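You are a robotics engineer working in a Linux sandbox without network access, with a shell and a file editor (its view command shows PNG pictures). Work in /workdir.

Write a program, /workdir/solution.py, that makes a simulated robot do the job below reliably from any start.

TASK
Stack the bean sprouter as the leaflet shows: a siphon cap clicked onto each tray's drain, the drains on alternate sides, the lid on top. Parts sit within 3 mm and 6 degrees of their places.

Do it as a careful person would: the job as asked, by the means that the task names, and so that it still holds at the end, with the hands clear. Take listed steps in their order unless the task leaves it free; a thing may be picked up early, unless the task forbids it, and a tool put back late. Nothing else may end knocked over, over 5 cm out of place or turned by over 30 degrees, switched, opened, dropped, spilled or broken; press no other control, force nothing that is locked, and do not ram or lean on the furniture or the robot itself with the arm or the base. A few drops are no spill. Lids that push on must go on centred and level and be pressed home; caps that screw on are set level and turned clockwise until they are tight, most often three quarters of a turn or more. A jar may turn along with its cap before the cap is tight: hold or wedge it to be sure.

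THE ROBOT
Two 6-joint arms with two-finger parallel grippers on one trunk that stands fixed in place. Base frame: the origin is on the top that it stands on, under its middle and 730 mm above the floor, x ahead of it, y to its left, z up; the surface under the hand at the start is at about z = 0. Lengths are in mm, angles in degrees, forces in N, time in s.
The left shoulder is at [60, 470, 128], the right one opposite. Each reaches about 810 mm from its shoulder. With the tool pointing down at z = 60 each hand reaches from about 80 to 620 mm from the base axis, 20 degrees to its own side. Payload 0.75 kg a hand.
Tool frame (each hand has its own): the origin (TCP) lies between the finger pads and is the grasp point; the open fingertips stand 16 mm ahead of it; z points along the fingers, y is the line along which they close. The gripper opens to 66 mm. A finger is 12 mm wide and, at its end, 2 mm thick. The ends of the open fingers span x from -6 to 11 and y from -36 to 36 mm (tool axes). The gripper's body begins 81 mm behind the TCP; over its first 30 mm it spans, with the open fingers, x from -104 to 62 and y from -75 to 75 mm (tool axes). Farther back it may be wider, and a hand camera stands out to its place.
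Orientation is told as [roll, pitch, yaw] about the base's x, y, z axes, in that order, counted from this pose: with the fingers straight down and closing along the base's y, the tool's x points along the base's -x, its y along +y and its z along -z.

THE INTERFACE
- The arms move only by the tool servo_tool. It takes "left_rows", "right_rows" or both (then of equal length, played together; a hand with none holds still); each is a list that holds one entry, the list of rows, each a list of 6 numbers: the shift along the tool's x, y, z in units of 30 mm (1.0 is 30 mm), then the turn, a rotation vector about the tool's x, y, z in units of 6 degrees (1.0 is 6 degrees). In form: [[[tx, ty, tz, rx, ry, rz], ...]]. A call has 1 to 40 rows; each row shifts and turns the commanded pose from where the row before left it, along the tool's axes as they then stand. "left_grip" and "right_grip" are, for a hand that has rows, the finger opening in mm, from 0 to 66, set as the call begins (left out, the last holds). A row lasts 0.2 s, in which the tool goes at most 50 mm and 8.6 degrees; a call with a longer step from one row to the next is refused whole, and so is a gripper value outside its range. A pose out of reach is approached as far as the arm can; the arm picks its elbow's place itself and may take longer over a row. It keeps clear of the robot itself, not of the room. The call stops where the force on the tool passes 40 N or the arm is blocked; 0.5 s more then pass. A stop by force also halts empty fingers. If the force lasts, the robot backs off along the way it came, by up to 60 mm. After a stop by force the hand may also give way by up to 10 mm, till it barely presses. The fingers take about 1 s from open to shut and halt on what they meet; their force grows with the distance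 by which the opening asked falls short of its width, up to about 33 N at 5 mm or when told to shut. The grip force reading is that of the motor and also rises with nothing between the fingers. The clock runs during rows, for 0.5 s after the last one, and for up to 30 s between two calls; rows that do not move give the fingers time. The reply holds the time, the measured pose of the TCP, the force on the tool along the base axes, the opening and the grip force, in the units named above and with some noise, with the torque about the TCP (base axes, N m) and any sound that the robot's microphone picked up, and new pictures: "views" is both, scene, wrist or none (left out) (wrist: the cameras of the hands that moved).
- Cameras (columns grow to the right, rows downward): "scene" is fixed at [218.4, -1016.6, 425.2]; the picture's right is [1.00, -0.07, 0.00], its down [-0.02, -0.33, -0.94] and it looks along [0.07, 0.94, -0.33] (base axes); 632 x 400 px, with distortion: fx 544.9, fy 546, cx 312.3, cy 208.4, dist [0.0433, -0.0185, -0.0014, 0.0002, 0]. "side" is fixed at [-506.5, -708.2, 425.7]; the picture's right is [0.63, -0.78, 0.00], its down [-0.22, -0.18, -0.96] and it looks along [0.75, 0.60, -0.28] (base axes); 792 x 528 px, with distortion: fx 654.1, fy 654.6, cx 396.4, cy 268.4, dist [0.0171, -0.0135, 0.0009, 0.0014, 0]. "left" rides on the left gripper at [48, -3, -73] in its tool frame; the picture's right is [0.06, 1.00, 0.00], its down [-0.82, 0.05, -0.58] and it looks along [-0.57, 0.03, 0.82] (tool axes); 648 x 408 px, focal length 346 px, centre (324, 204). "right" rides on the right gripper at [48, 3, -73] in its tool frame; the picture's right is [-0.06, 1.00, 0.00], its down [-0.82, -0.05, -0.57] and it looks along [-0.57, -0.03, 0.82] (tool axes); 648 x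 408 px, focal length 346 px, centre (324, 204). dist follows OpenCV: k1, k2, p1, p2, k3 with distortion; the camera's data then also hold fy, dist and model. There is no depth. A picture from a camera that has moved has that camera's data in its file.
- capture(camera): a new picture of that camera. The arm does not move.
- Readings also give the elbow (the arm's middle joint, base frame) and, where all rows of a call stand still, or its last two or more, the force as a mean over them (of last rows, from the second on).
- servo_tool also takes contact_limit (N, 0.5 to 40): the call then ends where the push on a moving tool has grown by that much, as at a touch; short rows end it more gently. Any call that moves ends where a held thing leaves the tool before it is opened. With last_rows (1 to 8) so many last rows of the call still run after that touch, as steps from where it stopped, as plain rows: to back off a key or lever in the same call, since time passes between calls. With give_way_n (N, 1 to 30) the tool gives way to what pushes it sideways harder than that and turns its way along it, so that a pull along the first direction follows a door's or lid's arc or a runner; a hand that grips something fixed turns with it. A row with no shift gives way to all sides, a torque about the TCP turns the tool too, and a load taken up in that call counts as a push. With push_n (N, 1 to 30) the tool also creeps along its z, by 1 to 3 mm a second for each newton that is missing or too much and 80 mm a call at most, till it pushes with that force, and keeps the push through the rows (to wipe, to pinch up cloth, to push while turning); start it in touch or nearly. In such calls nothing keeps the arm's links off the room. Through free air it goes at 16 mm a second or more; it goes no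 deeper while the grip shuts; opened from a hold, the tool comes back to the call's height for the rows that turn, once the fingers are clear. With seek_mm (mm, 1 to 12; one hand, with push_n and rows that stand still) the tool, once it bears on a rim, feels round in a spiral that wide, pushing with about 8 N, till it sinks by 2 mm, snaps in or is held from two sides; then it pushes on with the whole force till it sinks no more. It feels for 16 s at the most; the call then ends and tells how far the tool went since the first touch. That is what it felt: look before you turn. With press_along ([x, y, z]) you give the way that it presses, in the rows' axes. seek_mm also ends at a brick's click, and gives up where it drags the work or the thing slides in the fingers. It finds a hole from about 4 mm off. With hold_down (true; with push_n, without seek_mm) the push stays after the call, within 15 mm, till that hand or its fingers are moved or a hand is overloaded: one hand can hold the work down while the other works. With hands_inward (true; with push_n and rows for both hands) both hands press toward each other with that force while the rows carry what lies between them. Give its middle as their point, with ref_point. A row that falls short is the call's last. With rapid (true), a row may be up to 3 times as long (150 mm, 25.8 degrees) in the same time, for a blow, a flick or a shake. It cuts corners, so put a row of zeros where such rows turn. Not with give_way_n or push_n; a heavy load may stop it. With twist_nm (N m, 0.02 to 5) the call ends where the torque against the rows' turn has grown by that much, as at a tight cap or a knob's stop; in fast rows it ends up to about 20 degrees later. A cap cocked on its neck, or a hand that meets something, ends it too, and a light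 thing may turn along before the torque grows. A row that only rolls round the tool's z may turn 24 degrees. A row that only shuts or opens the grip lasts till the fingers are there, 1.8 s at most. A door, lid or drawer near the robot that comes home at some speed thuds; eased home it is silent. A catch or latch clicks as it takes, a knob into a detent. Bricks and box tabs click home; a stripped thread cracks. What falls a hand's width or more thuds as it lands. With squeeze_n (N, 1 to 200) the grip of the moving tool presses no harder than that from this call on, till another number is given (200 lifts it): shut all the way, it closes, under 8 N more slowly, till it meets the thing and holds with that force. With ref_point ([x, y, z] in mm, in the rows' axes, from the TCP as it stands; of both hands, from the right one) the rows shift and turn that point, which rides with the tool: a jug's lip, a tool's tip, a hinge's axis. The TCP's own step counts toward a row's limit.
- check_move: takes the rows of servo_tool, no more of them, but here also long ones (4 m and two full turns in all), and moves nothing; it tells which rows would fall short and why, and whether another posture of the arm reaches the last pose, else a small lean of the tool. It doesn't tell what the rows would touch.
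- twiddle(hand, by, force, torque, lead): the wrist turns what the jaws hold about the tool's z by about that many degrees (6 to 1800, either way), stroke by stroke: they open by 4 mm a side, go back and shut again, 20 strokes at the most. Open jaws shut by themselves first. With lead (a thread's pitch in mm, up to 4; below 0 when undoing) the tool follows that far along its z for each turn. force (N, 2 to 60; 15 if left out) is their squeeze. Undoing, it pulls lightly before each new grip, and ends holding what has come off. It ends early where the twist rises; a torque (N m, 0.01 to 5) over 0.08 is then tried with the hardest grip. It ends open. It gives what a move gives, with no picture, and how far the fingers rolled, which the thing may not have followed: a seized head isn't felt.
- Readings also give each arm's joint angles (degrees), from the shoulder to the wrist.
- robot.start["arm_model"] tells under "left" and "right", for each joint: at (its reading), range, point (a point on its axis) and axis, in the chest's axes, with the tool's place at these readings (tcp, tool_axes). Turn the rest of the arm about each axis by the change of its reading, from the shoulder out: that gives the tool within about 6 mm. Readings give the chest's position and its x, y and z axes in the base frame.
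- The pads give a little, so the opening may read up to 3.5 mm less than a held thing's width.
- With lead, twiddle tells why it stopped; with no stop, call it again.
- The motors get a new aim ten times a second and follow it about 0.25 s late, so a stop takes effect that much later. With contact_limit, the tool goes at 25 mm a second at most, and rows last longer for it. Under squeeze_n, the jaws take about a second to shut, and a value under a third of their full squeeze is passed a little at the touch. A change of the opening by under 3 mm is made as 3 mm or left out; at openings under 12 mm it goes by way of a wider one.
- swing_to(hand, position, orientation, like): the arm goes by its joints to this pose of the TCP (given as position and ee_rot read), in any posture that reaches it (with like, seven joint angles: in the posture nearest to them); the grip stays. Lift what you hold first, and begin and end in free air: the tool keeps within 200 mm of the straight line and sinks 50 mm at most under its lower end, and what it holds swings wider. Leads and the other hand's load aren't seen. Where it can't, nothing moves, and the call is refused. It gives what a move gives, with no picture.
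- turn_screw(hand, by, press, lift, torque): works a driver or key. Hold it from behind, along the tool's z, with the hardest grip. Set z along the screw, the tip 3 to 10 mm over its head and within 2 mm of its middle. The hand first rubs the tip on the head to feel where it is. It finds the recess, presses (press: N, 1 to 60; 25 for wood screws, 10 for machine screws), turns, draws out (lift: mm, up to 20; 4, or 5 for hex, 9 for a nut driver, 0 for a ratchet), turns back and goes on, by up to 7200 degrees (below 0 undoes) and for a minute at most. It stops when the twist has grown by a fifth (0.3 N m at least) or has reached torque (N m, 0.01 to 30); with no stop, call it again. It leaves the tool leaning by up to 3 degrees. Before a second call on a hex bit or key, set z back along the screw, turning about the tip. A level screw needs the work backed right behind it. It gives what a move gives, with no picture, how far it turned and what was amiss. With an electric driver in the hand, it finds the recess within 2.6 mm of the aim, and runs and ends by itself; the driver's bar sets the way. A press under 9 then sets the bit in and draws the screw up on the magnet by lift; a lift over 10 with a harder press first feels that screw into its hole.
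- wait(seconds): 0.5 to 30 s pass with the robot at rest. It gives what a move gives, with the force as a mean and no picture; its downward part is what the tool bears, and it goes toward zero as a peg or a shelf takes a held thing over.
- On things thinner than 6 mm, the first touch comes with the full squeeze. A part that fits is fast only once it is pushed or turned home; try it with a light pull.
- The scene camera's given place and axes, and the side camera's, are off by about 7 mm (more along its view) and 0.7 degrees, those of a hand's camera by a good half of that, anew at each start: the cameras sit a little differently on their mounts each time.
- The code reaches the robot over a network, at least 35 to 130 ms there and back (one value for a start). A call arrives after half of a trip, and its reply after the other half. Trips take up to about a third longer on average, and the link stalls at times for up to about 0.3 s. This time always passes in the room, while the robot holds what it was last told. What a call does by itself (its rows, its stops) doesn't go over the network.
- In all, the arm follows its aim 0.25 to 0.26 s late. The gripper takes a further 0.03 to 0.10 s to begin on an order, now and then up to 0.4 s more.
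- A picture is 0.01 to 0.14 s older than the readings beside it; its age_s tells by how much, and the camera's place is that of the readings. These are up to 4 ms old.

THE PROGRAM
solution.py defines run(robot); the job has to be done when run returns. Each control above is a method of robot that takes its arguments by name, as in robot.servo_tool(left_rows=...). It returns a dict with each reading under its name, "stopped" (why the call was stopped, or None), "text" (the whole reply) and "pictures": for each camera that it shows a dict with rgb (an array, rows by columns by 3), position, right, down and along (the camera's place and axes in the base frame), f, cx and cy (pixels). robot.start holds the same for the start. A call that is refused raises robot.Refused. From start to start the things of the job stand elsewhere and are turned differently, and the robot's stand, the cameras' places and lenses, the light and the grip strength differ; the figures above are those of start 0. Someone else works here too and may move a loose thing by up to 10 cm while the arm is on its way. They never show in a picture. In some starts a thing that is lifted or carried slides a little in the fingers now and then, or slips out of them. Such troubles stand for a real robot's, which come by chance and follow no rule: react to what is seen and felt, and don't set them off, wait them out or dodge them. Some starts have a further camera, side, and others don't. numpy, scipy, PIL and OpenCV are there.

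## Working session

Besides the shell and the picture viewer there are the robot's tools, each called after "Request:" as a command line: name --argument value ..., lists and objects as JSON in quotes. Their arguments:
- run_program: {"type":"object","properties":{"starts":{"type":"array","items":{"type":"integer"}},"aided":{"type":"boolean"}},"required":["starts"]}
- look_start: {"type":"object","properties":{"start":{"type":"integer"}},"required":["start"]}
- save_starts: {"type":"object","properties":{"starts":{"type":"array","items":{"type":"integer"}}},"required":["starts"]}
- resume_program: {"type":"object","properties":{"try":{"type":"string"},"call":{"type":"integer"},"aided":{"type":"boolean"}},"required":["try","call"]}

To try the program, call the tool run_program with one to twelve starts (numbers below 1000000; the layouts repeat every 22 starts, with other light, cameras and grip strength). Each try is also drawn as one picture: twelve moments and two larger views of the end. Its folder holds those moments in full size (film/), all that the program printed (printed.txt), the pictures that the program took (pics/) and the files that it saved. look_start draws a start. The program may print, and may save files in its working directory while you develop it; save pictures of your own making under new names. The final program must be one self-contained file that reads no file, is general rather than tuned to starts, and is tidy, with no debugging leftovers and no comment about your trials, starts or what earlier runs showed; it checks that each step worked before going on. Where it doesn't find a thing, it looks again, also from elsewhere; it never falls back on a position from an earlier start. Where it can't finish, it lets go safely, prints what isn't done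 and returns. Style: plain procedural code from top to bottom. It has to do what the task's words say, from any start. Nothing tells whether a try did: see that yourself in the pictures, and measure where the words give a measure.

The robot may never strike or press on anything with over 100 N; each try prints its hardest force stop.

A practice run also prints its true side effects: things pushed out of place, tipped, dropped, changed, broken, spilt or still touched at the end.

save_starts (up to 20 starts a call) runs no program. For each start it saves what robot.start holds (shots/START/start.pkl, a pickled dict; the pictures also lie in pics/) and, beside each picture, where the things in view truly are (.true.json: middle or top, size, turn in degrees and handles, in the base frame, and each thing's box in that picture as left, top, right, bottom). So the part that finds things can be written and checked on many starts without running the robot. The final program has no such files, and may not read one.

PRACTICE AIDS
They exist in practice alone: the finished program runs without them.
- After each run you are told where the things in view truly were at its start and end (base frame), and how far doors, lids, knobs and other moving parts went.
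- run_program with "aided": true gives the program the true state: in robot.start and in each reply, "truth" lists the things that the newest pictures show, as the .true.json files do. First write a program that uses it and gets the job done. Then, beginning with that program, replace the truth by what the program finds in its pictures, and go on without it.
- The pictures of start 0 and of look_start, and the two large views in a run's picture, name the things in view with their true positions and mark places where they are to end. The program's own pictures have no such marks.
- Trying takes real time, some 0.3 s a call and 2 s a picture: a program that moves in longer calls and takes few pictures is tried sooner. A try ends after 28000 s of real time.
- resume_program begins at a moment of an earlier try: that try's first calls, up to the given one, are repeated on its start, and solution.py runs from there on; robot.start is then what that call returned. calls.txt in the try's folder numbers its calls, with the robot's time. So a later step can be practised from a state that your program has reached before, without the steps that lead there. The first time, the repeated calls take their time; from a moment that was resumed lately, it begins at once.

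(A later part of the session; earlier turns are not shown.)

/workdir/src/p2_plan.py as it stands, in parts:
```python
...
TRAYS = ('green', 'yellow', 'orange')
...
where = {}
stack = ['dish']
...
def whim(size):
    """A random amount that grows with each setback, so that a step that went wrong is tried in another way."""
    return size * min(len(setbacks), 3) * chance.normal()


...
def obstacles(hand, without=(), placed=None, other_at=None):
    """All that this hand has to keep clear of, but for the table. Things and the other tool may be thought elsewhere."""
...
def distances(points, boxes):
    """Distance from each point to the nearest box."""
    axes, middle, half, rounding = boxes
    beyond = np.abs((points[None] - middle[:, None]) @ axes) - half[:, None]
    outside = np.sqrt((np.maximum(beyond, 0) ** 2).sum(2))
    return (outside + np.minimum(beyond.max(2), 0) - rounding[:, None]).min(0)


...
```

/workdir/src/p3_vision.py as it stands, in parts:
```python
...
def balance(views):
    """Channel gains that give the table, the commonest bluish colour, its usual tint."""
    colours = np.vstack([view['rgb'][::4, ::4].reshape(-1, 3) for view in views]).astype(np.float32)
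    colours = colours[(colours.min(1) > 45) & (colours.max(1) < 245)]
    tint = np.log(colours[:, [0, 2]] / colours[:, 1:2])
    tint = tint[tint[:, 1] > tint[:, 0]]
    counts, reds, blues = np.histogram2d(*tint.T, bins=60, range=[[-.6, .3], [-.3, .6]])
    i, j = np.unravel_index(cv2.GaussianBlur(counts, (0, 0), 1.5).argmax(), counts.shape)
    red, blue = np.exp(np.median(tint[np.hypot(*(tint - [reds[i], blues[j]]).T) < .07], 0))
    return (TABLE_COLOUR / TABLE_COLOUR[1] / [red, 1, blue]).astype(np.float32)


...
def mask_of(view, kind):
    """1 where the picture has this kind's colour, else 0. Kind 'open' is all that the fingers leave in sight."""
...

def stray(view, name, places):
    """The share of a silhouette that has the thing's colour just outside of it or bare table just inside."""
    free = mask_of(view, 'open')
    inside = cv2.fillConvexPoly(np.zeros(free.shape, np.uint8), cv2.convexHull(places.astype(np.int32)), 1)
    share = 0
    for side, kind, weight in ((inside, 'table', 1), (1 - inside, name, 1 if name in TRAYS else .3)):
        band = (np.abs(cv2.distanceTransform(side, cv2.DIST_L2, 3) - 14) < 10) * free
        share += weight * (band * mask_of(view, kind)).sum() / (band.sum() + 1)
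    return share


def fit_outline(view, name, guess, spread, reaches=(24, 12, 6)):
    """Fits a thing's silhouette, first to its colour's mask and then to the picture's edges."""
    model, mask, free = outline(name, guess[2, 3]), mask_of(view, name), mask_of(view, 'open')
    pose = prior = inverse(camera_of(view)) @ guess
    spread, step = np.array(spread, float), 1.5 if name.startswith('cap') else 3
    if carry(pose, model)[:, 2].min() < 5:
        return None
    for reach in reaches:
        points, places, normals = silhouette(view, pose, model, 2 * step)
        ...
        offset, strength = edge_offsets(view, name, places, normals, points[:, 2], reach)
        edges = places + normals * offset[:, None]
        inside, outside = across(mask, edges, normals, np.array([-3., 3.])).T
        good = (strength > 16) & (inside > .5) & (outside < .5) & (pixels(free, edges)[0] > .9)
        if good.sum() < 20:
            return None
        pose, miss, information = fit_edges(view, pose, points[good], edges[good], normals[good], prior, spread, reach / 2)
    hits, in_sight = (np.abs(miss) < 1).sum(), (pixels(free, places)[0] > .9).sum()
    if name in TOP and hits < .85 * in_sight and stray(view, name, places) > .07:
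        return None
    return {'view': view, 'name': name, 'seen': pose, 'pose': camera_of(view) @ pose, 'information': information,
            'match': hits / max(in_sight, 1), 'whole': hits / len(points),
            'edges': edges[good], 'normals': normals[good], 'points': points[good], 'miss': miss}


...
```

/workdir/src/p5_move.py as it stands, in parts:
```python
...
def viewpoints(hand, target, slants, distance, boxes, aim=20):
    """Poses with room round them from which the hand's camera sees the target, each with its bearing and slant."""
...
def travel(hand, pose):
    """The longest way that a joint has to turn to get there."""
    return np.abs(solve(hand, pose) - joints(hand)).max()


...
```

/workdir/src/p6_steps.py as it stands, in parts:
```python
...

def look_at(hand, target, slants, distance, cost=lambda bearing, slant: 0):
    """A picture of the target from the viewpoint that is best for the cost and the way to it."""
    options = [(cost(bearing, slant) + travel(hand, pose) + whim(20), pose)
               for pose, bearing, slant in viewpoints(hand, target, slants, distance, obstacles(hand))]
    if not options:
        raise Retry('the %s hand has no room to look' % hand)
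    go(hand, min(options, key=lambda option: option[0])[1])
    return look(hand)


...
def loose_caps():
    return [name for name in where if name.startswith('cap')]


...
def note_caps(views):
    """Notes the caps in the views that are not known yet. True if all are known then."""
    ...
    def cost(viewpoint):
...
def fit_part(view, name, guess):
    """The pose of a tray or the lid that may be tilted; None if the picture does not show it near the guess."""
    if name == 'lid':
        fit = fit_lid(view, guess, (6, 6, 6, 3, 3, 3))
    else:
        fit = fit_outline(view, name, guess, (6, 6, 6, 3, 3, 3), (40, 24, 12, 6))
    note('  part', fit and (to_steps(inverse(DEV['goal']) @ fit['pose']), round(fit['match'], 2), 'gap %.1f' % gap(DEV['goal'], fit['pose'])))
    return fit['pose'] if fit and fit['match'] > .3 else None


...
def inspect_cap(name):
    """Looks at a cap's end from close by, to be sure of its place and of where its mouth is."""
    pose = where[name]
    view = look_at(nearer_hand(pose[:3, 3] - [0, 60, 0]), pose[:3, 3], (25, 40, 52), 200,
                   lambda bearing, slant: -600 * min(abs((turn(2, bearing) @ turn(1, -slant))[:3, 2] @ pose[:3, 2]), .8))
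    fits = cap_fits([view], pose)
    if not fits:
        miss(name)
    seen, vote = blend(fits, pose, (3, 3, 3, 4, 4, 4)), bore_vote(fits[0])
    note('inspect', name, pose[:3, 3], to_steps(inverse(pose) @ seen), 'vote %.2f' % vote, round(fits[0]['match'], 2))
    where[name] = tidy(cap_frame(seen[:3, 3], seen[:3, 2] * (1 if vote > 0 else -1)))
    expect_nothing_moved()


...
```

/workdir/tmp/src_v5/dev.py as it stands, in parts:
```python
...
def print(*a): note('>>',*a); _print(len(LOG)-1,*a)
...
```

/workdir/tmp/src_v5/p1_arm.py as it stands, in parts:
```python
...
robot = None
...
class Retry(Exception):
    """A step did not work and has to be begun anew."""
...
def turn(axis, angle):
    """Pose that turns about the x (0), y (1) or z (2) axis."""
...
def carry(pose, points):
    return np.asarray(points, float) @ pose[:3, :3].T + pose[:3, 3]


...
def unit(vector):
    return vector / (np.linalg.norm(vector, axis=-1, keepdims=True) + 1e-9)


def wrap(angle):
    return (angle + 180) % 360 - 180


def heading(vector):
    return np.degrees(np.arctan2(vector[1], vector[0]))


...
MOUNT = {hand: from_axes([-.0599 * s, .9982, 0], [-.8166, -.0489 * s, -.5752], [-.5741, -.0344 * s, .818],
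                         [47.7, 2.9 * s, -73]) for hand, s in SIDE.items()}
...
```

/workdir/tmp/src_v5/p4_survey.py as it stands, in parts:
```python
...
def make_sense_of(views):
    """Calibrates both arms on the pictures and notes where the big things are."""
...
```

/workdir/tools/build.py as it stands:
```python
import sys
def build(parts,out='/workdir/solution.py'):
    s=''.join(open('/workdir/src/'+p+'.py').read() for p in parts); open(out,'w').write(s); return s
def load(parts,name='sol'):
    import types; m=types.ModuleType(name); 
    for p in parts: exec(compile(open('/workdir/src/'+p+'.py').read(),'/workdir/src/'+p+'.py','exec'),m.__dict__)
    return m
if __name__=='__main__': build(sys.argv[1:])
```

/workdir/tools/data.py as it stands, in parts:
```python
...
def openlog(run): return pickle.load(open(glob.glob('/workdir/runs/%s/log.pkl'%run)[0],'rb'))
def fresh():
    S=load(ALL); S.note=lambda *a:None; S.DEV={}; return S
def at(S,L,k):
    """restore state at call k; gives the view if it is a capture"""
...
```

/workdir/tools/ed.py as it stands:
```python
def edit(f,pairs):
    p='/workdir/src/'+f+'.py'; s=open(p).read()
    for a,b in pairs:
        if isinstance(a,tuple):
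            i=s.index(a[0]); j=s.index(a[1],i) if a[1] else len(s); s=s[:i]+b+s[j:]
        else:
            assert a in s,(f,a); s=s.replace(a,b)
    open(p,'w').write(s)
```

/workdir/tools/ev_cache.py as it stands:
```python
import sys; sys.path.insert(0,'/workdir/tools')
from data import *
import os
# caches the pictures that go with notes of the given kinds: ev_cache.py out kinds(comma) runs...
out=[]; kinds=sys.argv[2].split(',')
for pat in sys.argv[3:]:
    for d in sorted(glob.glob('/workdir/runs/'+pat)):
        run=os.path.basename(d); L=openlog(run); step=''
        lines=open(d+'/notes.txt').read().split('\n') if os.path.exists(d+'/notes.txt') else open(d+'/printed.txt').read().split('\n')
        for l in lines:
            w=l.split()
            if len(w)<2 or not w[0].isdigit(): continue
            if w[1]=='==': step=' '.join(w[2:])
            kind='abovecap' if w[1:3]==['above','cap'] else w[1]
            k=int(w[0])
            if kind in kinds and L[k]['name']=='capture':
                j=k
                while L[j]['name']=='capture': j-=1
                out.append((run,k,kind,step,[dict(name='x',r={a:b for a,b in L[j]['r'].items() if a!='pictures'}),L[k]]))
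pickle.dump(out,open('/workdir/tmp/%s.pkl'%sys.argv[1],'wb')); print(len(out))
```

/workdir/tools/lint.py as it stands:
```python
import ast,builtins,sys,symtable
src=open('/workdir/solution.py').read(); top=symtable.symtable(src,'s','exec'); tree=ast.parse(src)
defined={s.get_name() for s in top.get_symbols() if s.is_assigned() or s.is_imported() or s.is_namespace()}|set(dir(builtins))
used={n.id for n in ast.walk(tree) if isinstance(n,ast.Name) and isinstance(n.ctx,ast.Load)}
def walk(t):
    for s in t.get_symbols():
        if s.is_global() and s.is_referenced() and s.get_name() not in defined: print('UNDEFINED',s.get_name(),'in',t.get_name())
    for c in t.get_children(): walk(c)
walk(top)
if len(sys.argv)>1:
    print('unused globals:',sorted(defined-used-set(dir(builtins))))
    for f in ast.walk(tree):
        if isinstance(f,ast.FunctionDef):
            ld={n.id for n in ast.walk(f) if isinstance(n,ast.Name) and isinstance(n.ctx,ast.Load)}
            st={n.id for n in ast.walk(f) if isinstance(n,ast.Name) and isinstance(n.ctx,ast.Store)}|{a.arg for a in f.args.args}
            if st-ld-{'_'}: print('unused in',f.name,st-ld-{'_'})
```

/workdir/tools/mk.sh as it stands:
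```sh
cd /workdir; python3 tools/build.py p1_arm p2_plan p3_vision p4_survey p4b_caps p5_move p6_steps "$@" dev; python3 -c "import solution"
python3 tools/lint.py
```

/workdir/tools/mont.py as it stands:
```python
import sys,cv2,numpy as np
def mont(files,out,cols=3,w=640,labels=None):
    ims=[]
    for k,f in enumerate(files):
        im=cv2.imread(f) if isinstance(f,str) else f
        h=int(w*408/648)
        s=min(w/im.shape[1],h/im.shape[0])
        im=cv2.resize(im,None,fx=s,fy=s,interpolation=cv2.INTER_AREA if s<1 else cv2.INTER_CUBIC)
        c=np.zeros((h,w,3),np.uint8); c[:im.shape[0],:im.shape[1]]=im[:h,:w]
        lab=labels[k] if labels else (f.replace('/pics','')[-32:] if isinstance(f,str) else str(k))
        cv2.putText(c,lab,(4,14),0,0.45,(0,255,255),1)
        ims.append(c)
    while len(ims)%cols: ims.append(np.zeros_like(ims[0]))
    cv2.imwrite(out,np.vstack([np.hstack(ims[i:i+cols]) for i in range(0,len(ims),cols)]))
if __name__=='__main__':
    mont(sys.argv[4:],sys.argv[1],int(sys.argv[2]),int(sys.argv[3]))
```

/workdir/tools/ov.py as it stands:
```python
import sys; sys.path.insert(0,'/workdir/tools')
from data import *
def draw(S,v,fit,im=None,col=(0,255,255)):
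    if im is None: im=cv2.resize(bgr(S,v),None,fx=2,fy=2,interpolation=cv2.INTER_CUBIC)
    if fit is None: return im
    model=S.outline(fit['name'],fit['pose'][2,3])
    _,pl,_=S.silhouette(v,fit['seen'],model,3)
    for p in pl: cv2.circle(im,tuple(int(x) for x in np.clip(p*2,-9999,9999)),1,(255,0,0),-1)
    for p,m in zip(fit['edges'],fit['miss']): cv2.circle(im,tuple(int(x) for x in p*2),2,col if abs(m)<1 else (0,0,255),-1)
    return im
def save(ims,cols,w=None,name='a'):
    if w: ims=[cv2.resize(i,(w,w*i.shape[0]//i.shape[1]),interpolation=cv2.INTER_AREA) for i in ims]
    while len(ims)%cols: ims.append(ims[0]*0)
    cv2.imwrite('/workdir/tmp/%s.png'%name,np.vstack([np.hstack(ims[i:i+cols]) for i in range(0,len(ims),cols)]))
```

```bash
cd /workdir && export OMP_NUM_THREADS=1 && cat > tmp/e1.py <<'EOF'
import sys; sys.path.insert(0,'/workdir/tools')
from ed import edit
edit('p3_vision',[
('''"""Channel gains that give the table, the commonest bluish colour, its usual tint."""''','''"""Channel gains that give the table, the commonest bluish colour above the fingertips, its usual tint."""'''),
("view['rgb'][::4, ::4]","view['rgb'][:110:2, ::4]"),
(('def stray(view, name, places):','def fit_outline('),'''def band_share(view, kind, region):
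    """The share of this colour in a band just within the region's border."""
    band = (np.abs(cv2.distanceTransform(region, cv2.DIST_L2, 3) - 14) < 10) * mask_of(view, 'open')
    return (band * mask_of(view, kind)).sum() / (band.sum() + 1)


def strays(view, name, places, z):
    """Whether a silhouette has bare table within it or, if the table is its background, the thing's colour round it."""
    inside = cv2.fillConvexPoly(np.zeros(view['rgb'].shape[:2], np.uint8), cv2.convexHull(places.astype(np.int32)), 1)
    weight = (z < 20) * (1 if name in TRAYS else .3)
    return band_share(view, 'table', inside) + weight * band_share(view, name, 1 - inside) > .07


'''),
("stray(view, name, places) > .07:","strays(view, name, places, guess[2, 3]):")])
edit('p6_steps',[
(('def look_at(hand','    if not options:\n        raise Retry(\'the %s hand has no room to look'),'''def look_at(hand, target, slants, distance, cost=lambda sight: 0):
    """A picture of the target from the viewpoint that is best for the cost, a free sight and the way to it."""
    boxes, options = obstacles(hand), []
    for pose, _, _ in viewpoints(hand, target, slants, distance, boxes):
        sight = unit(carry(pose, MOUNT[hand][:3, 3]) - target)
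        blocked = max(0, 11 - distances(target + np.arange(27, distance, 4)[:, None] * sight, boxes).min())
        options.append((cost(sight) + 100 * blocked + travel(hand, pose) + whim(40), pose))
'''),
("lambda bearing, slant: -600 * min(abs((turn(2, bearing) @ turn(1, -slant))[:3, 2] @ pose[:3, 2]), .8))","lambda sight: -600 * min(abs(sight @ pose[:3, 2]), .8))"),
("(1 if vote > 0 else -1)","(-1 if vote < 0 else 1)"),
("fit['match'] > .3 else None","fit['match'] > .4 else None"),
])
EOF
python3 tmp/e1.py; sh tools/mk.sh; cat > tmp/t3.py <<'EOF'
import sys; sys.path.insert(0,'/workdir/tools')
from ov import *
S=fresh(); L=openlog('031_start35'); at(S,L,46)
class Stop(Exception): pass
def go(h,pose,*a):
    s=S.unit(S.carry(pose,S.MOUNT[h][:3,3])-S.where['cap1'][:3,3]); print(h,s,S.distances(S.where['cap1'][:3,3]+np.arange(27,200,4)[:,None]*s,S.obstacles(h)).min()); raise Stop
S.go=go
try: S.inspect_cap('cap1')
except Stop: pass
EOF
python3 tmp/t3.py; grep -h "part \[" runs/031_*/notes.txt | awk '{print $(NF-2)}' | sort -n | head -20 | tr '\n' ' '; grep -h -A3 "base" runs/031_start39/notes.txt; grep -c "aim" runs/031_*/notes.txt; grep -h -A1 "aim" runs/031_*/notes.txt | grep -v "^--" | paste - - | cut -c1-150
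```

```text
0.55 0.6 0.62 0.62 0.65 0.65 0.66 0.68 0.68 0.68 0.69 0.7 0.7 0.72 0.72 0.72 0.72 0.72 0.74 0.75 522 base [[272.9 7.1] 0.29 None] T[268. 10.] 1:-1 1:-2 0:-2 1:-3 z174
524 part [ 0.7 -1.8 -0.3 -0. 0.5 -0.5] 0.95 'gap 0.9'
544 base [[272.2 7.5] 0.33 None] T[268. 10.] 1:1 1:1 1:0 2:-2 z174
544 part [-0.7 -1.6 0.2 -0.2 0.5 0. ] 0.92 'gap 0.9'
544 off [ 0.5 -1.3 0.3]
547 part [-0.6 -1.6 0.1 -0.2 0.5 0. ] 1.0 'gap 1.0'
runs/031_start26/notes.txt:4
runs/031_start35/notes.txt:0
runs/031_start38/notes.txt:4
runs/031_start39/notes.txt:5
runs/031_start40/notes.txt:4
runs/031_start41/notes.txt:0
runs/031_start42/notes.txt:5
runs/031_start43/notes.txt:4
145 aim [1. 0.5 6.2] T[1.2 0. 5.5] t1	148 low [ 0.2 -0.9 -1.5] T[ 0.6 -0.3 -2.5] t1
157 aim [0.6 1. 4.9] T[0.6 0.7 3.5] t2	160 low [ -0.7 -1.2 -11.1] T[ 0.6 -0.3 -12.5] t1
271 aim [-0.1 0.8 6.4] T[ 0.4 -0.7 7.5] t3	272 low [ 0.4 -0. -8.9] T[ 0.4 -0.7 -7.5] t3
356 aim [-0.8 -0.5 5.8] T[-0.4 -1.3 6.5] t1	358 low [-1.9 0.6 -9.6] T[-0.4 -0.3 -9.5] t1
164 aim [-0.5 0.4 5.7] T[0.2 0.1 6.5] t1	166 low [-0.7 -2.4 -8.3] T[-0.8 0.1 -7.5] t1
273 aim [-0.3 0.9 7.2] T[-0.2 0.9 7.5] t1	276 low [ 0.4 0.1 -3.1] T[ 0.8 0.9 -2.5] t1
282 aim [-0.1 0.6 6.2] T[-0.2 0.9 6.5] t1	285 low [ -0.4 -0.9 -12.6] T[ -0.2 -0.1 -12.5] t2
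374 aim [-0.1 -0.9 5.3] T[ 1.2 -0.9 5.5] t0	377 low [ -1.6 -0.5 -13.2] T[ -0.8 0.1 -13.5] t1
160 aim [0.8 1.1 5.9] T[2.4 0.3 7.5] t2	164 low [ -0.5 -1.1 -15. ] T[ -0.3 -1.5 -12.5] t0
261 aim [0.4 0.5 6.8] T[ 1.3 -0.5 8.5] t0	264 low [ 0.7 -0.3 -10.4] T[ 1.3 0.5 -8.5] t2
453 aim [-0.2 -0.8 5.5] T[ 0.7 -1.5 6.5] t1	456 low [-0.7 -1.1 -3.2] T[ 0.7 -1.5 -2.5] t0
462 aim [ 0.1 -0.7 5.8] T[ 0.7 -1.5 6.5] t1	465 low [-0.3 1.4 -3.5] T[ 0.7 1.5 -2.5] t0
473 aim [-0.3 -0.8 6.1] T[ 1.7 -1.5 7.5] t1	476 low [-0.9 0.5 -5.4] T[ 0.7 -0.5 -4.5] t0
142 aim [0.4 0.9 5.5] T[-0.1 0.4 5.5] t1	145 low [-1.2 -0.6 -3. ] T[-2.1 -0.6 -2.5] t4
154 aim [0.4 1.1 7.8] T[-0.1 -0.6 8.5] t4	156 low [ 0.4 -0.8 -8.2] T[-1.1 0.1 -7.5] t4
262 aim [ 0.4 -0.1 4.7] T[-0.9 -0.1 3.5] t4	265 low [-1.8 -1.3 -8.8] T[-0.9 -0.1 -9.5] t8
377 aim [0.3 0.2 6.2] T[-0.1 -0.9 6.5] t1	379 low [ 0.6 -0.4 -12.1] T[ -0.1 0.1 -11.5] t2
142 aim [-0.2 0.5 6.3] T[-1.9 -1.6 8.5] t4	145 low [ 0.8 -0.6 -11.3] T[-0.9 -0.9 -9.5] t3
237 aim [0.2 0.6 7. ] T[-0.1 -0.4 7.5] t1	240 low [ 0.5 0.4 -3.2] T[-0.1 -0.4 -2.5] t1
246 aim [0.1 0.4 5.5] T[-1.1 -1.4 5.5] t2	249 low [ -0.2 -0.1 -12.3] T[ -0.1 -0.4 -11.5] t0
359 aim [-0. 0.2 6.1] T[-0.9 -0.6 7.5] t3	362 low [-0. 0.7 -4.3] T[-0.9 -0.6 -2.5] t2
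371 aim [ 0.2 -0.5 6.3] T[-0.9 -2.6 7.5] t3	374 low [ 1.8 1.2 -10.6] T[ 0.1 -0.6 -9.5] t2
132 aim [0.5 0.1 5.6] T[-0.2 0.2 5.5] t1	135 low [ 0.2 -0.7 -2.6] T[-0.2 -0.8 -2.5] t1
142 aim [0.4 0. 5.9] T[-0.2 0.2 5.5] t3	145 low [ 0.1 -1.4 -10.5] T[ -0.2 -0.8 -10.5] t2
259 aim [0.6 0.2 6.5] T[0.2 0.8 7.5] t1	261 low [ -0.7 -2. -12.6] T[ -0.8 -0.2 -11.5] t3
423 aim [-0.5 -0.8 6.5] T[-0.2 -0.8 7.5] t1	426 low [ 0.6 1.3 -11.5] T[ -0.2 0.2 -10.5] t5Traceback (most recent call last):
  File "/workdir/tmp/t3.py", line 8, in <module>
    try: S.inspect_cap('cap1')
         ~~~~~~~~~~~~~^^^^^^^^
  File "/workdir/src/p6_steps.py", line 407, in inspect_cap
    pose = where[name]
           ~~~~~^^^^^^
KeyError: 'cap1'
```

```bash
cd /workdir && export OMP_NUM_THREADS=1 && sed -i 's/at(S,L,46)/at(S,L,47)/' tmp/t3.py && python3 tmp/t3.py; grep -h -E "base|off" runs/031_*/notes.txt; python3 tools/ev_cache.py base base '031_*' '028_*' '029_*' '030_*'; cat > tmp/t3.py <<'EOF'
import sys; sys.path.insert(0,'/workdir/tools')
from ov import *
S=fresh(); ims=[]; seen=set()
for run,k,kind,step,L in pickle.load(open('/workdir/tmp/base.pkl','rb'))[::-1]:
    if run in seen: continue
    seen.add(run); v=at(S,L,1); im=None
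    for n in ('green','dish'):
        fit=S.fit_outline(v,n,S.where[n],(5, 5, .05, .02, .02, 1), (12, 6)); im=draw(S,v,fit,im)
    im=im[:560,330:970].copy(); cv2.putText(im,run,(5,16),0,.6,(0,0,0),2); ims.append(im)
save(ims,3)
EOF
python3 tmp/t3.py
```

```text
right [-0.41 -0.11  0.91] 14.257127881791778
401 base [[253.1 27.7] 0.36 None] T[251. 28.] 1:-1 1:-2 1:-1 2:0 z176
421 base [[253.1 28.2] 0.36 None] T[251. 28.] 1:0 2:0 2:-1 1:0 z174
421 off [ 0.1 -0.1 -0.6]
427 base [[208. 12.] 0.35 None] T[212. 11.] -1:-1 -1:-2 -1:-2 0:-3 z174
444 base [[208. 12.8] 0.52 None] T[212. 11.] 0:1 1:2 1:1 1:1 z174
444 off [ 0.6 -0.2 -1.2]
522 base [[272.9 7.1] 0.29 None] T[268. 10.] 1:-1 1:-2 0:-2 1:-3 z174
544 base [[272.2 7.5] 0.33 None] T[268. 10.] 1:1 1:1 1:0 2:-2 z174
544 off [ 0.5 -1.3 0.3]
457 base [[271.7 28. ] 0.27 None] T[270. 27.] -1:-1 -1:-2 -1:-3 0:-4 z174
479 base [[271.2 29.4] 0.29 None] T[270. 27.] -1:0 -1:1 -1:0 -1:0 z174
479 off [ 0.6 -0.3 -0.4]
415 base [[186.3 -5.4] 0.3 None] T[184. -6.] -1:-1 -2:-2 -2:-2 -2:-1 z175
436 base [[186.2 -4.3] 0.45 None] T[184. -6.] -1:0 -1:1 0:1 -1:0 z174
436 off [ 0.1 -1.7 -1.9]
454 base [[186.3 -4.5] 0.44 None] T[184. -6.] -1:0 -1:0 0:1 -1:1 z174
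454 off [ 0.2 -0.1 -1.5]
471 base [[175. 20.] 0.35 [173.9 20.8] 0.33] T[171. 22.] 1:-1 1:-1 1:0 1:1 z176
487 base [[174. 19.7] 0.35 [173.9 20.7] 0.32] T[171. 22.] 1:1 1:1 2:1 1:1 z174
487 off [ 0.4 0.4 -1.6]
19
```

View /workdir/tmp/a.png

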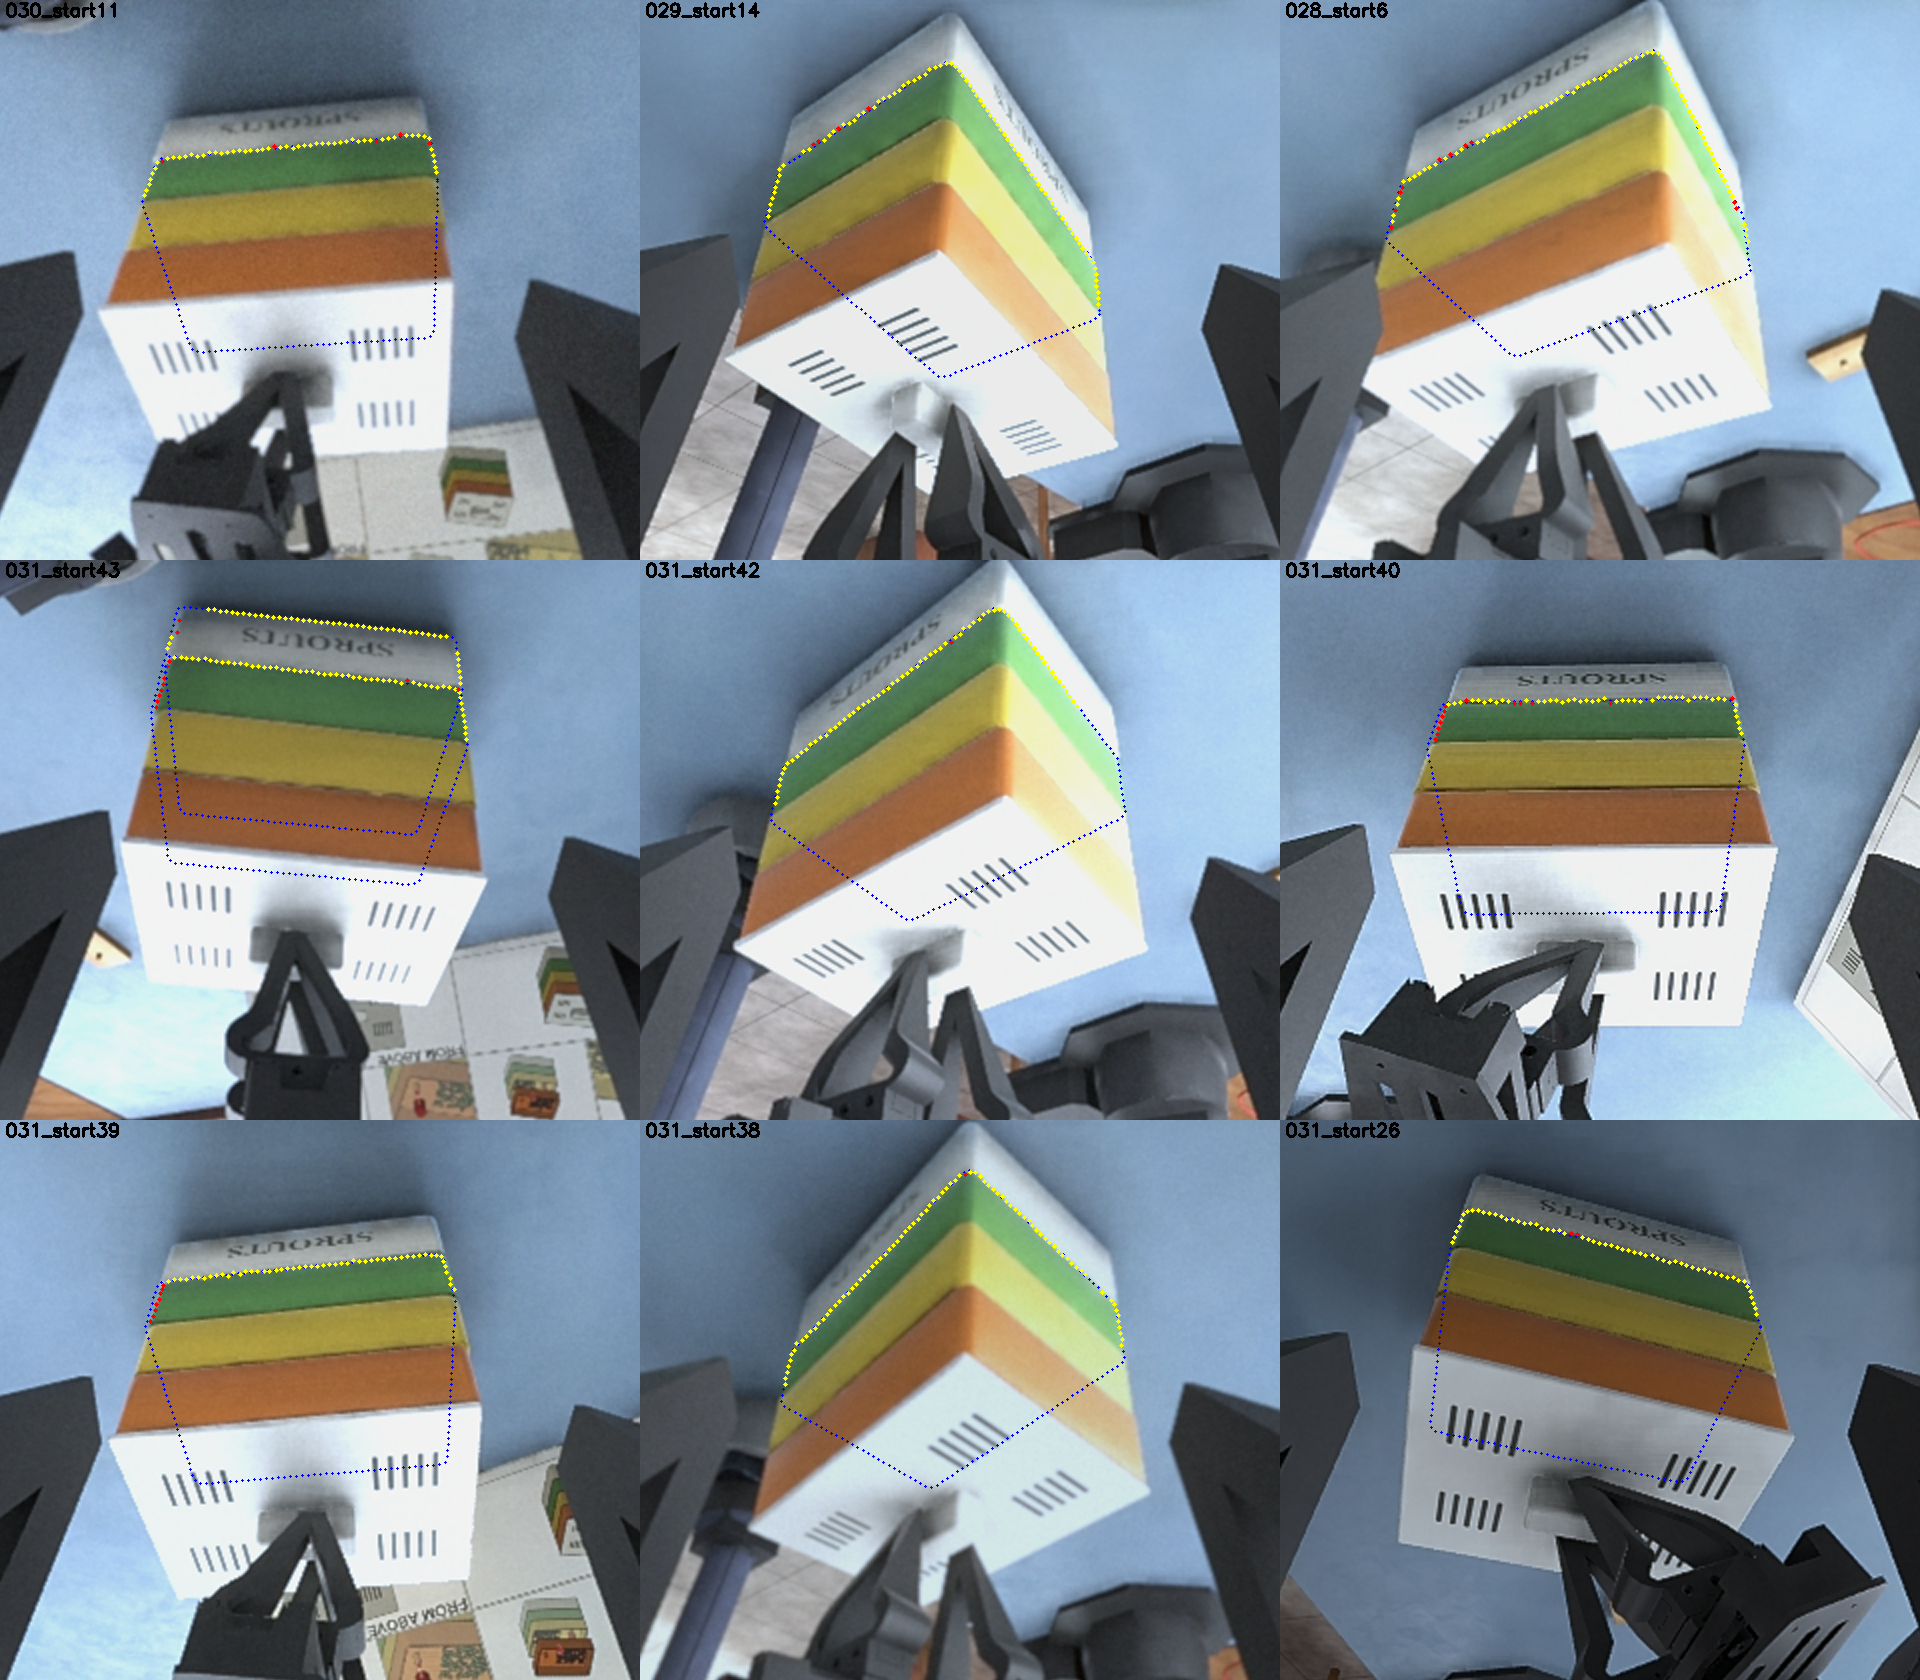

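```bash
cd /workdir && export OMP_NUM_THREADS=1 && cat > tmp/e1.py <<'EOF'
import sys; sys.path.insert(0,'/workdir/tools')
from ed import edit
edit('p3_vision',[("    weight = (z < 20) * (1 if name in TRAYS else .3)\n","    weight = (z < 20 and name not in stack[:-1]) * (1 if name in TRAYS else .3)\n")])
edit('p6_steps',[("[:2, 3]) < 1.7:","[:2, 3]) < 1.3:"),
("""        except (Retry, robot.Refused) as trouble:
            print('Trying""","""        except (Retry, robot.Refused, np.linalg.LinAlgError, cv2.error) as trouble:
            print('Trying""")])
EOF
python3 tmp/e1.py; sh tools/mk.sh; cat > tools/ev_survey.py <<'EOF'
import sys; sys.path.insert(0,'/workdir/tools')
from data import *
for f in sorted(sum((glob.glob('/workdir/tmp/sv/%s.pkl'%p) for p in sys.argv[1:]),[])):
    S=fresh(); V,T=pickle.load(open(f,'rb')); t=time.time(); S.make_sense_of(V); ok=S.note_caps(V); row=f[16:-4]+' %.0fs'%(time.time()-t)
    for n in list(S.TOP)+['rack','leaflet']:
        if n not in S.where: row+=' %s MISSING'%n; continue
        if n not in T: continue
        d=np.linalg.norm((S.where[n]-T[n])[:2,3]); a=S.wrap(S.heading(S.where[n][:3,0])-S.heading(T[n][:3,0])); a=a if n in S.TRAYS else S.wrap(2*a)/2
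        row+=' %s %.0f/%.0f'%(n[0],d,a)
    C=[np.array(T[k]['centre']) for k in T if k.startswith('cap')]
    print(row,'caps',ok,[round(min(np.linalg.norm(S.where[c][:3,3]-x) for x in C)) for c in S.loose_caps()],flush=True)
EOF
(python3 tools/ev_survey.py '031_*' '023_start[2-5]' > tmp/o1.txt & python3 tools/ev_survey.py '027_*' '023_start[7-9]' '023_start10'> tmp/o2.txt; wait); cat tmp/o1.txt tmp/o2.txt
```

```text
023_start2 7s d 3/1 g 3/0 y 5/1 o 2/1 l 1/-0 r 2/0 l 10/2 caps True [3, 3, 3]
023_start3 7s d 6/1 g 6/1 y 4/1 o 7/1 l 10/0 r 6/0 l 10/-2 caps True [8, 8, 8]
023_start4 7s d 2/-0 g 3/-0 y 2/-0 o 0/-0 l 3/-1 r 3/0 l 4/1 caps True [1, 2, 2]
023_start5 6s d 5/-0 g 6/-0 y 5/-1 o 3/-0 l 4/-0 r 3/0 l 8/0 caps True [6, 2, 5]
031_start26 7s d 2/-0 g 2/-0 y 3/-0 o 1/-0 l 5/-1 r 3/0 l 7/1 caps True [1, 3, 1]
031_start35 7s d 2/-1 g 3/-0 y 4/-0 o 2/-1 l 5/-0 r 3/0 l 8/-3 caps True [2, 5, 3]
031_start38 6s d 5/0 g 5/0 y 8/0 o 4/-0 l 6/0 r 7/-1 l 3/2 caps True [4, 6, 6]
031_start39 6s d 5/-0 g 3/-1 y 7/-1 o 5/-1 l 9/-1 r 3/-4 l 12/-3 caps True [8, 3, 3]
031_start40 6s d 3/1 g 2/1 y 4/1 o 4/0 l 5/0 r 6/3 l 8/2 caps True [3, 3, 4]
031_start41 6s d 3/0 g 1/0 y 2/0 o 2/0 l 2/0 r 0/-2 l 9/-2 caps True [4, 4, 4]
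031_start42 6s d 4/0 g 3/-0 y 3/0 o 4/1 l 3/1 r 3/0 l 6/2 caps True [4, 3, 6]
031_start43 6s d 6/-1 g 8/-1 y 7/-0 o 6/-1 l 6/-0 r 3/0 l 12/-2 caps True [4, 7, 3]
023_start10 7s d 2/-0 g 3/0 y 4/0 o 1/0 l 0/-1 r 3/0 l 7/2 caps True [2, 2, 2]
023_start7 7s d 6/0 g 4/1 y 4/1 o 6/0 l 7/0 r 6/0 l 8/3 caps True [5, 5, 7]
023_start8 7s d 6/0 g 3/1 y 3/0 o 6/0 l 7/0 r 5/-2 l 9/2 caps True [7, 6, 7]
023_start9 7s d 5/0 g 5/-0 y 4/0 o 5/0 l 5/0 r 6/0 l 9/1 caps True [5, 5, 5]
027_start0 7s d 8/1 g 7/0 y 7/0 o 9/0 l 11/0 r 8/0 l 14/2 caps True [9, 9, 10]
027_start1 6s d 6/1 g 5/1 y 3/0 o 6/0 l 10/1 r 9/-1 l 9/-1 caps True [8, 8, 9]
027_start11 7s d 5/-0 g 2/-1 y 1/-1 o 7/-1 l 11/-1 r 10/2 l 5/-2 caps True [8, 5, 10]
027_start12 7s d 8/-1 g 8/-0 y 7/-0 o 7/0 l 5/-1 r 6/0 l 14/-2 caps True [7, 7, 6]
027_start13 7s d 3/-1 g 3/-0 y 5/-0 o 3/-1 l 5/-0 r 3/0 l 8/3 caps True [1, 6, 3]
027_start14 6s d 2/1 g 5/0 y 7/1 o 5/1 l 9/1 r 8/0 l 11/0 caps True [7, 7, 6]
027_start15 7s d 6/1 g 8/1 y 14/1 o 5/1 l 9/1 r 6/4 l 9/2 caps True [5, 7, 5]
027_start6 7s d 2/-0 g 4/-1 y 5/-1 o 1/-0 l 5/-0 r 3/0 l 4/0 caps True [3, 5, 3]
```

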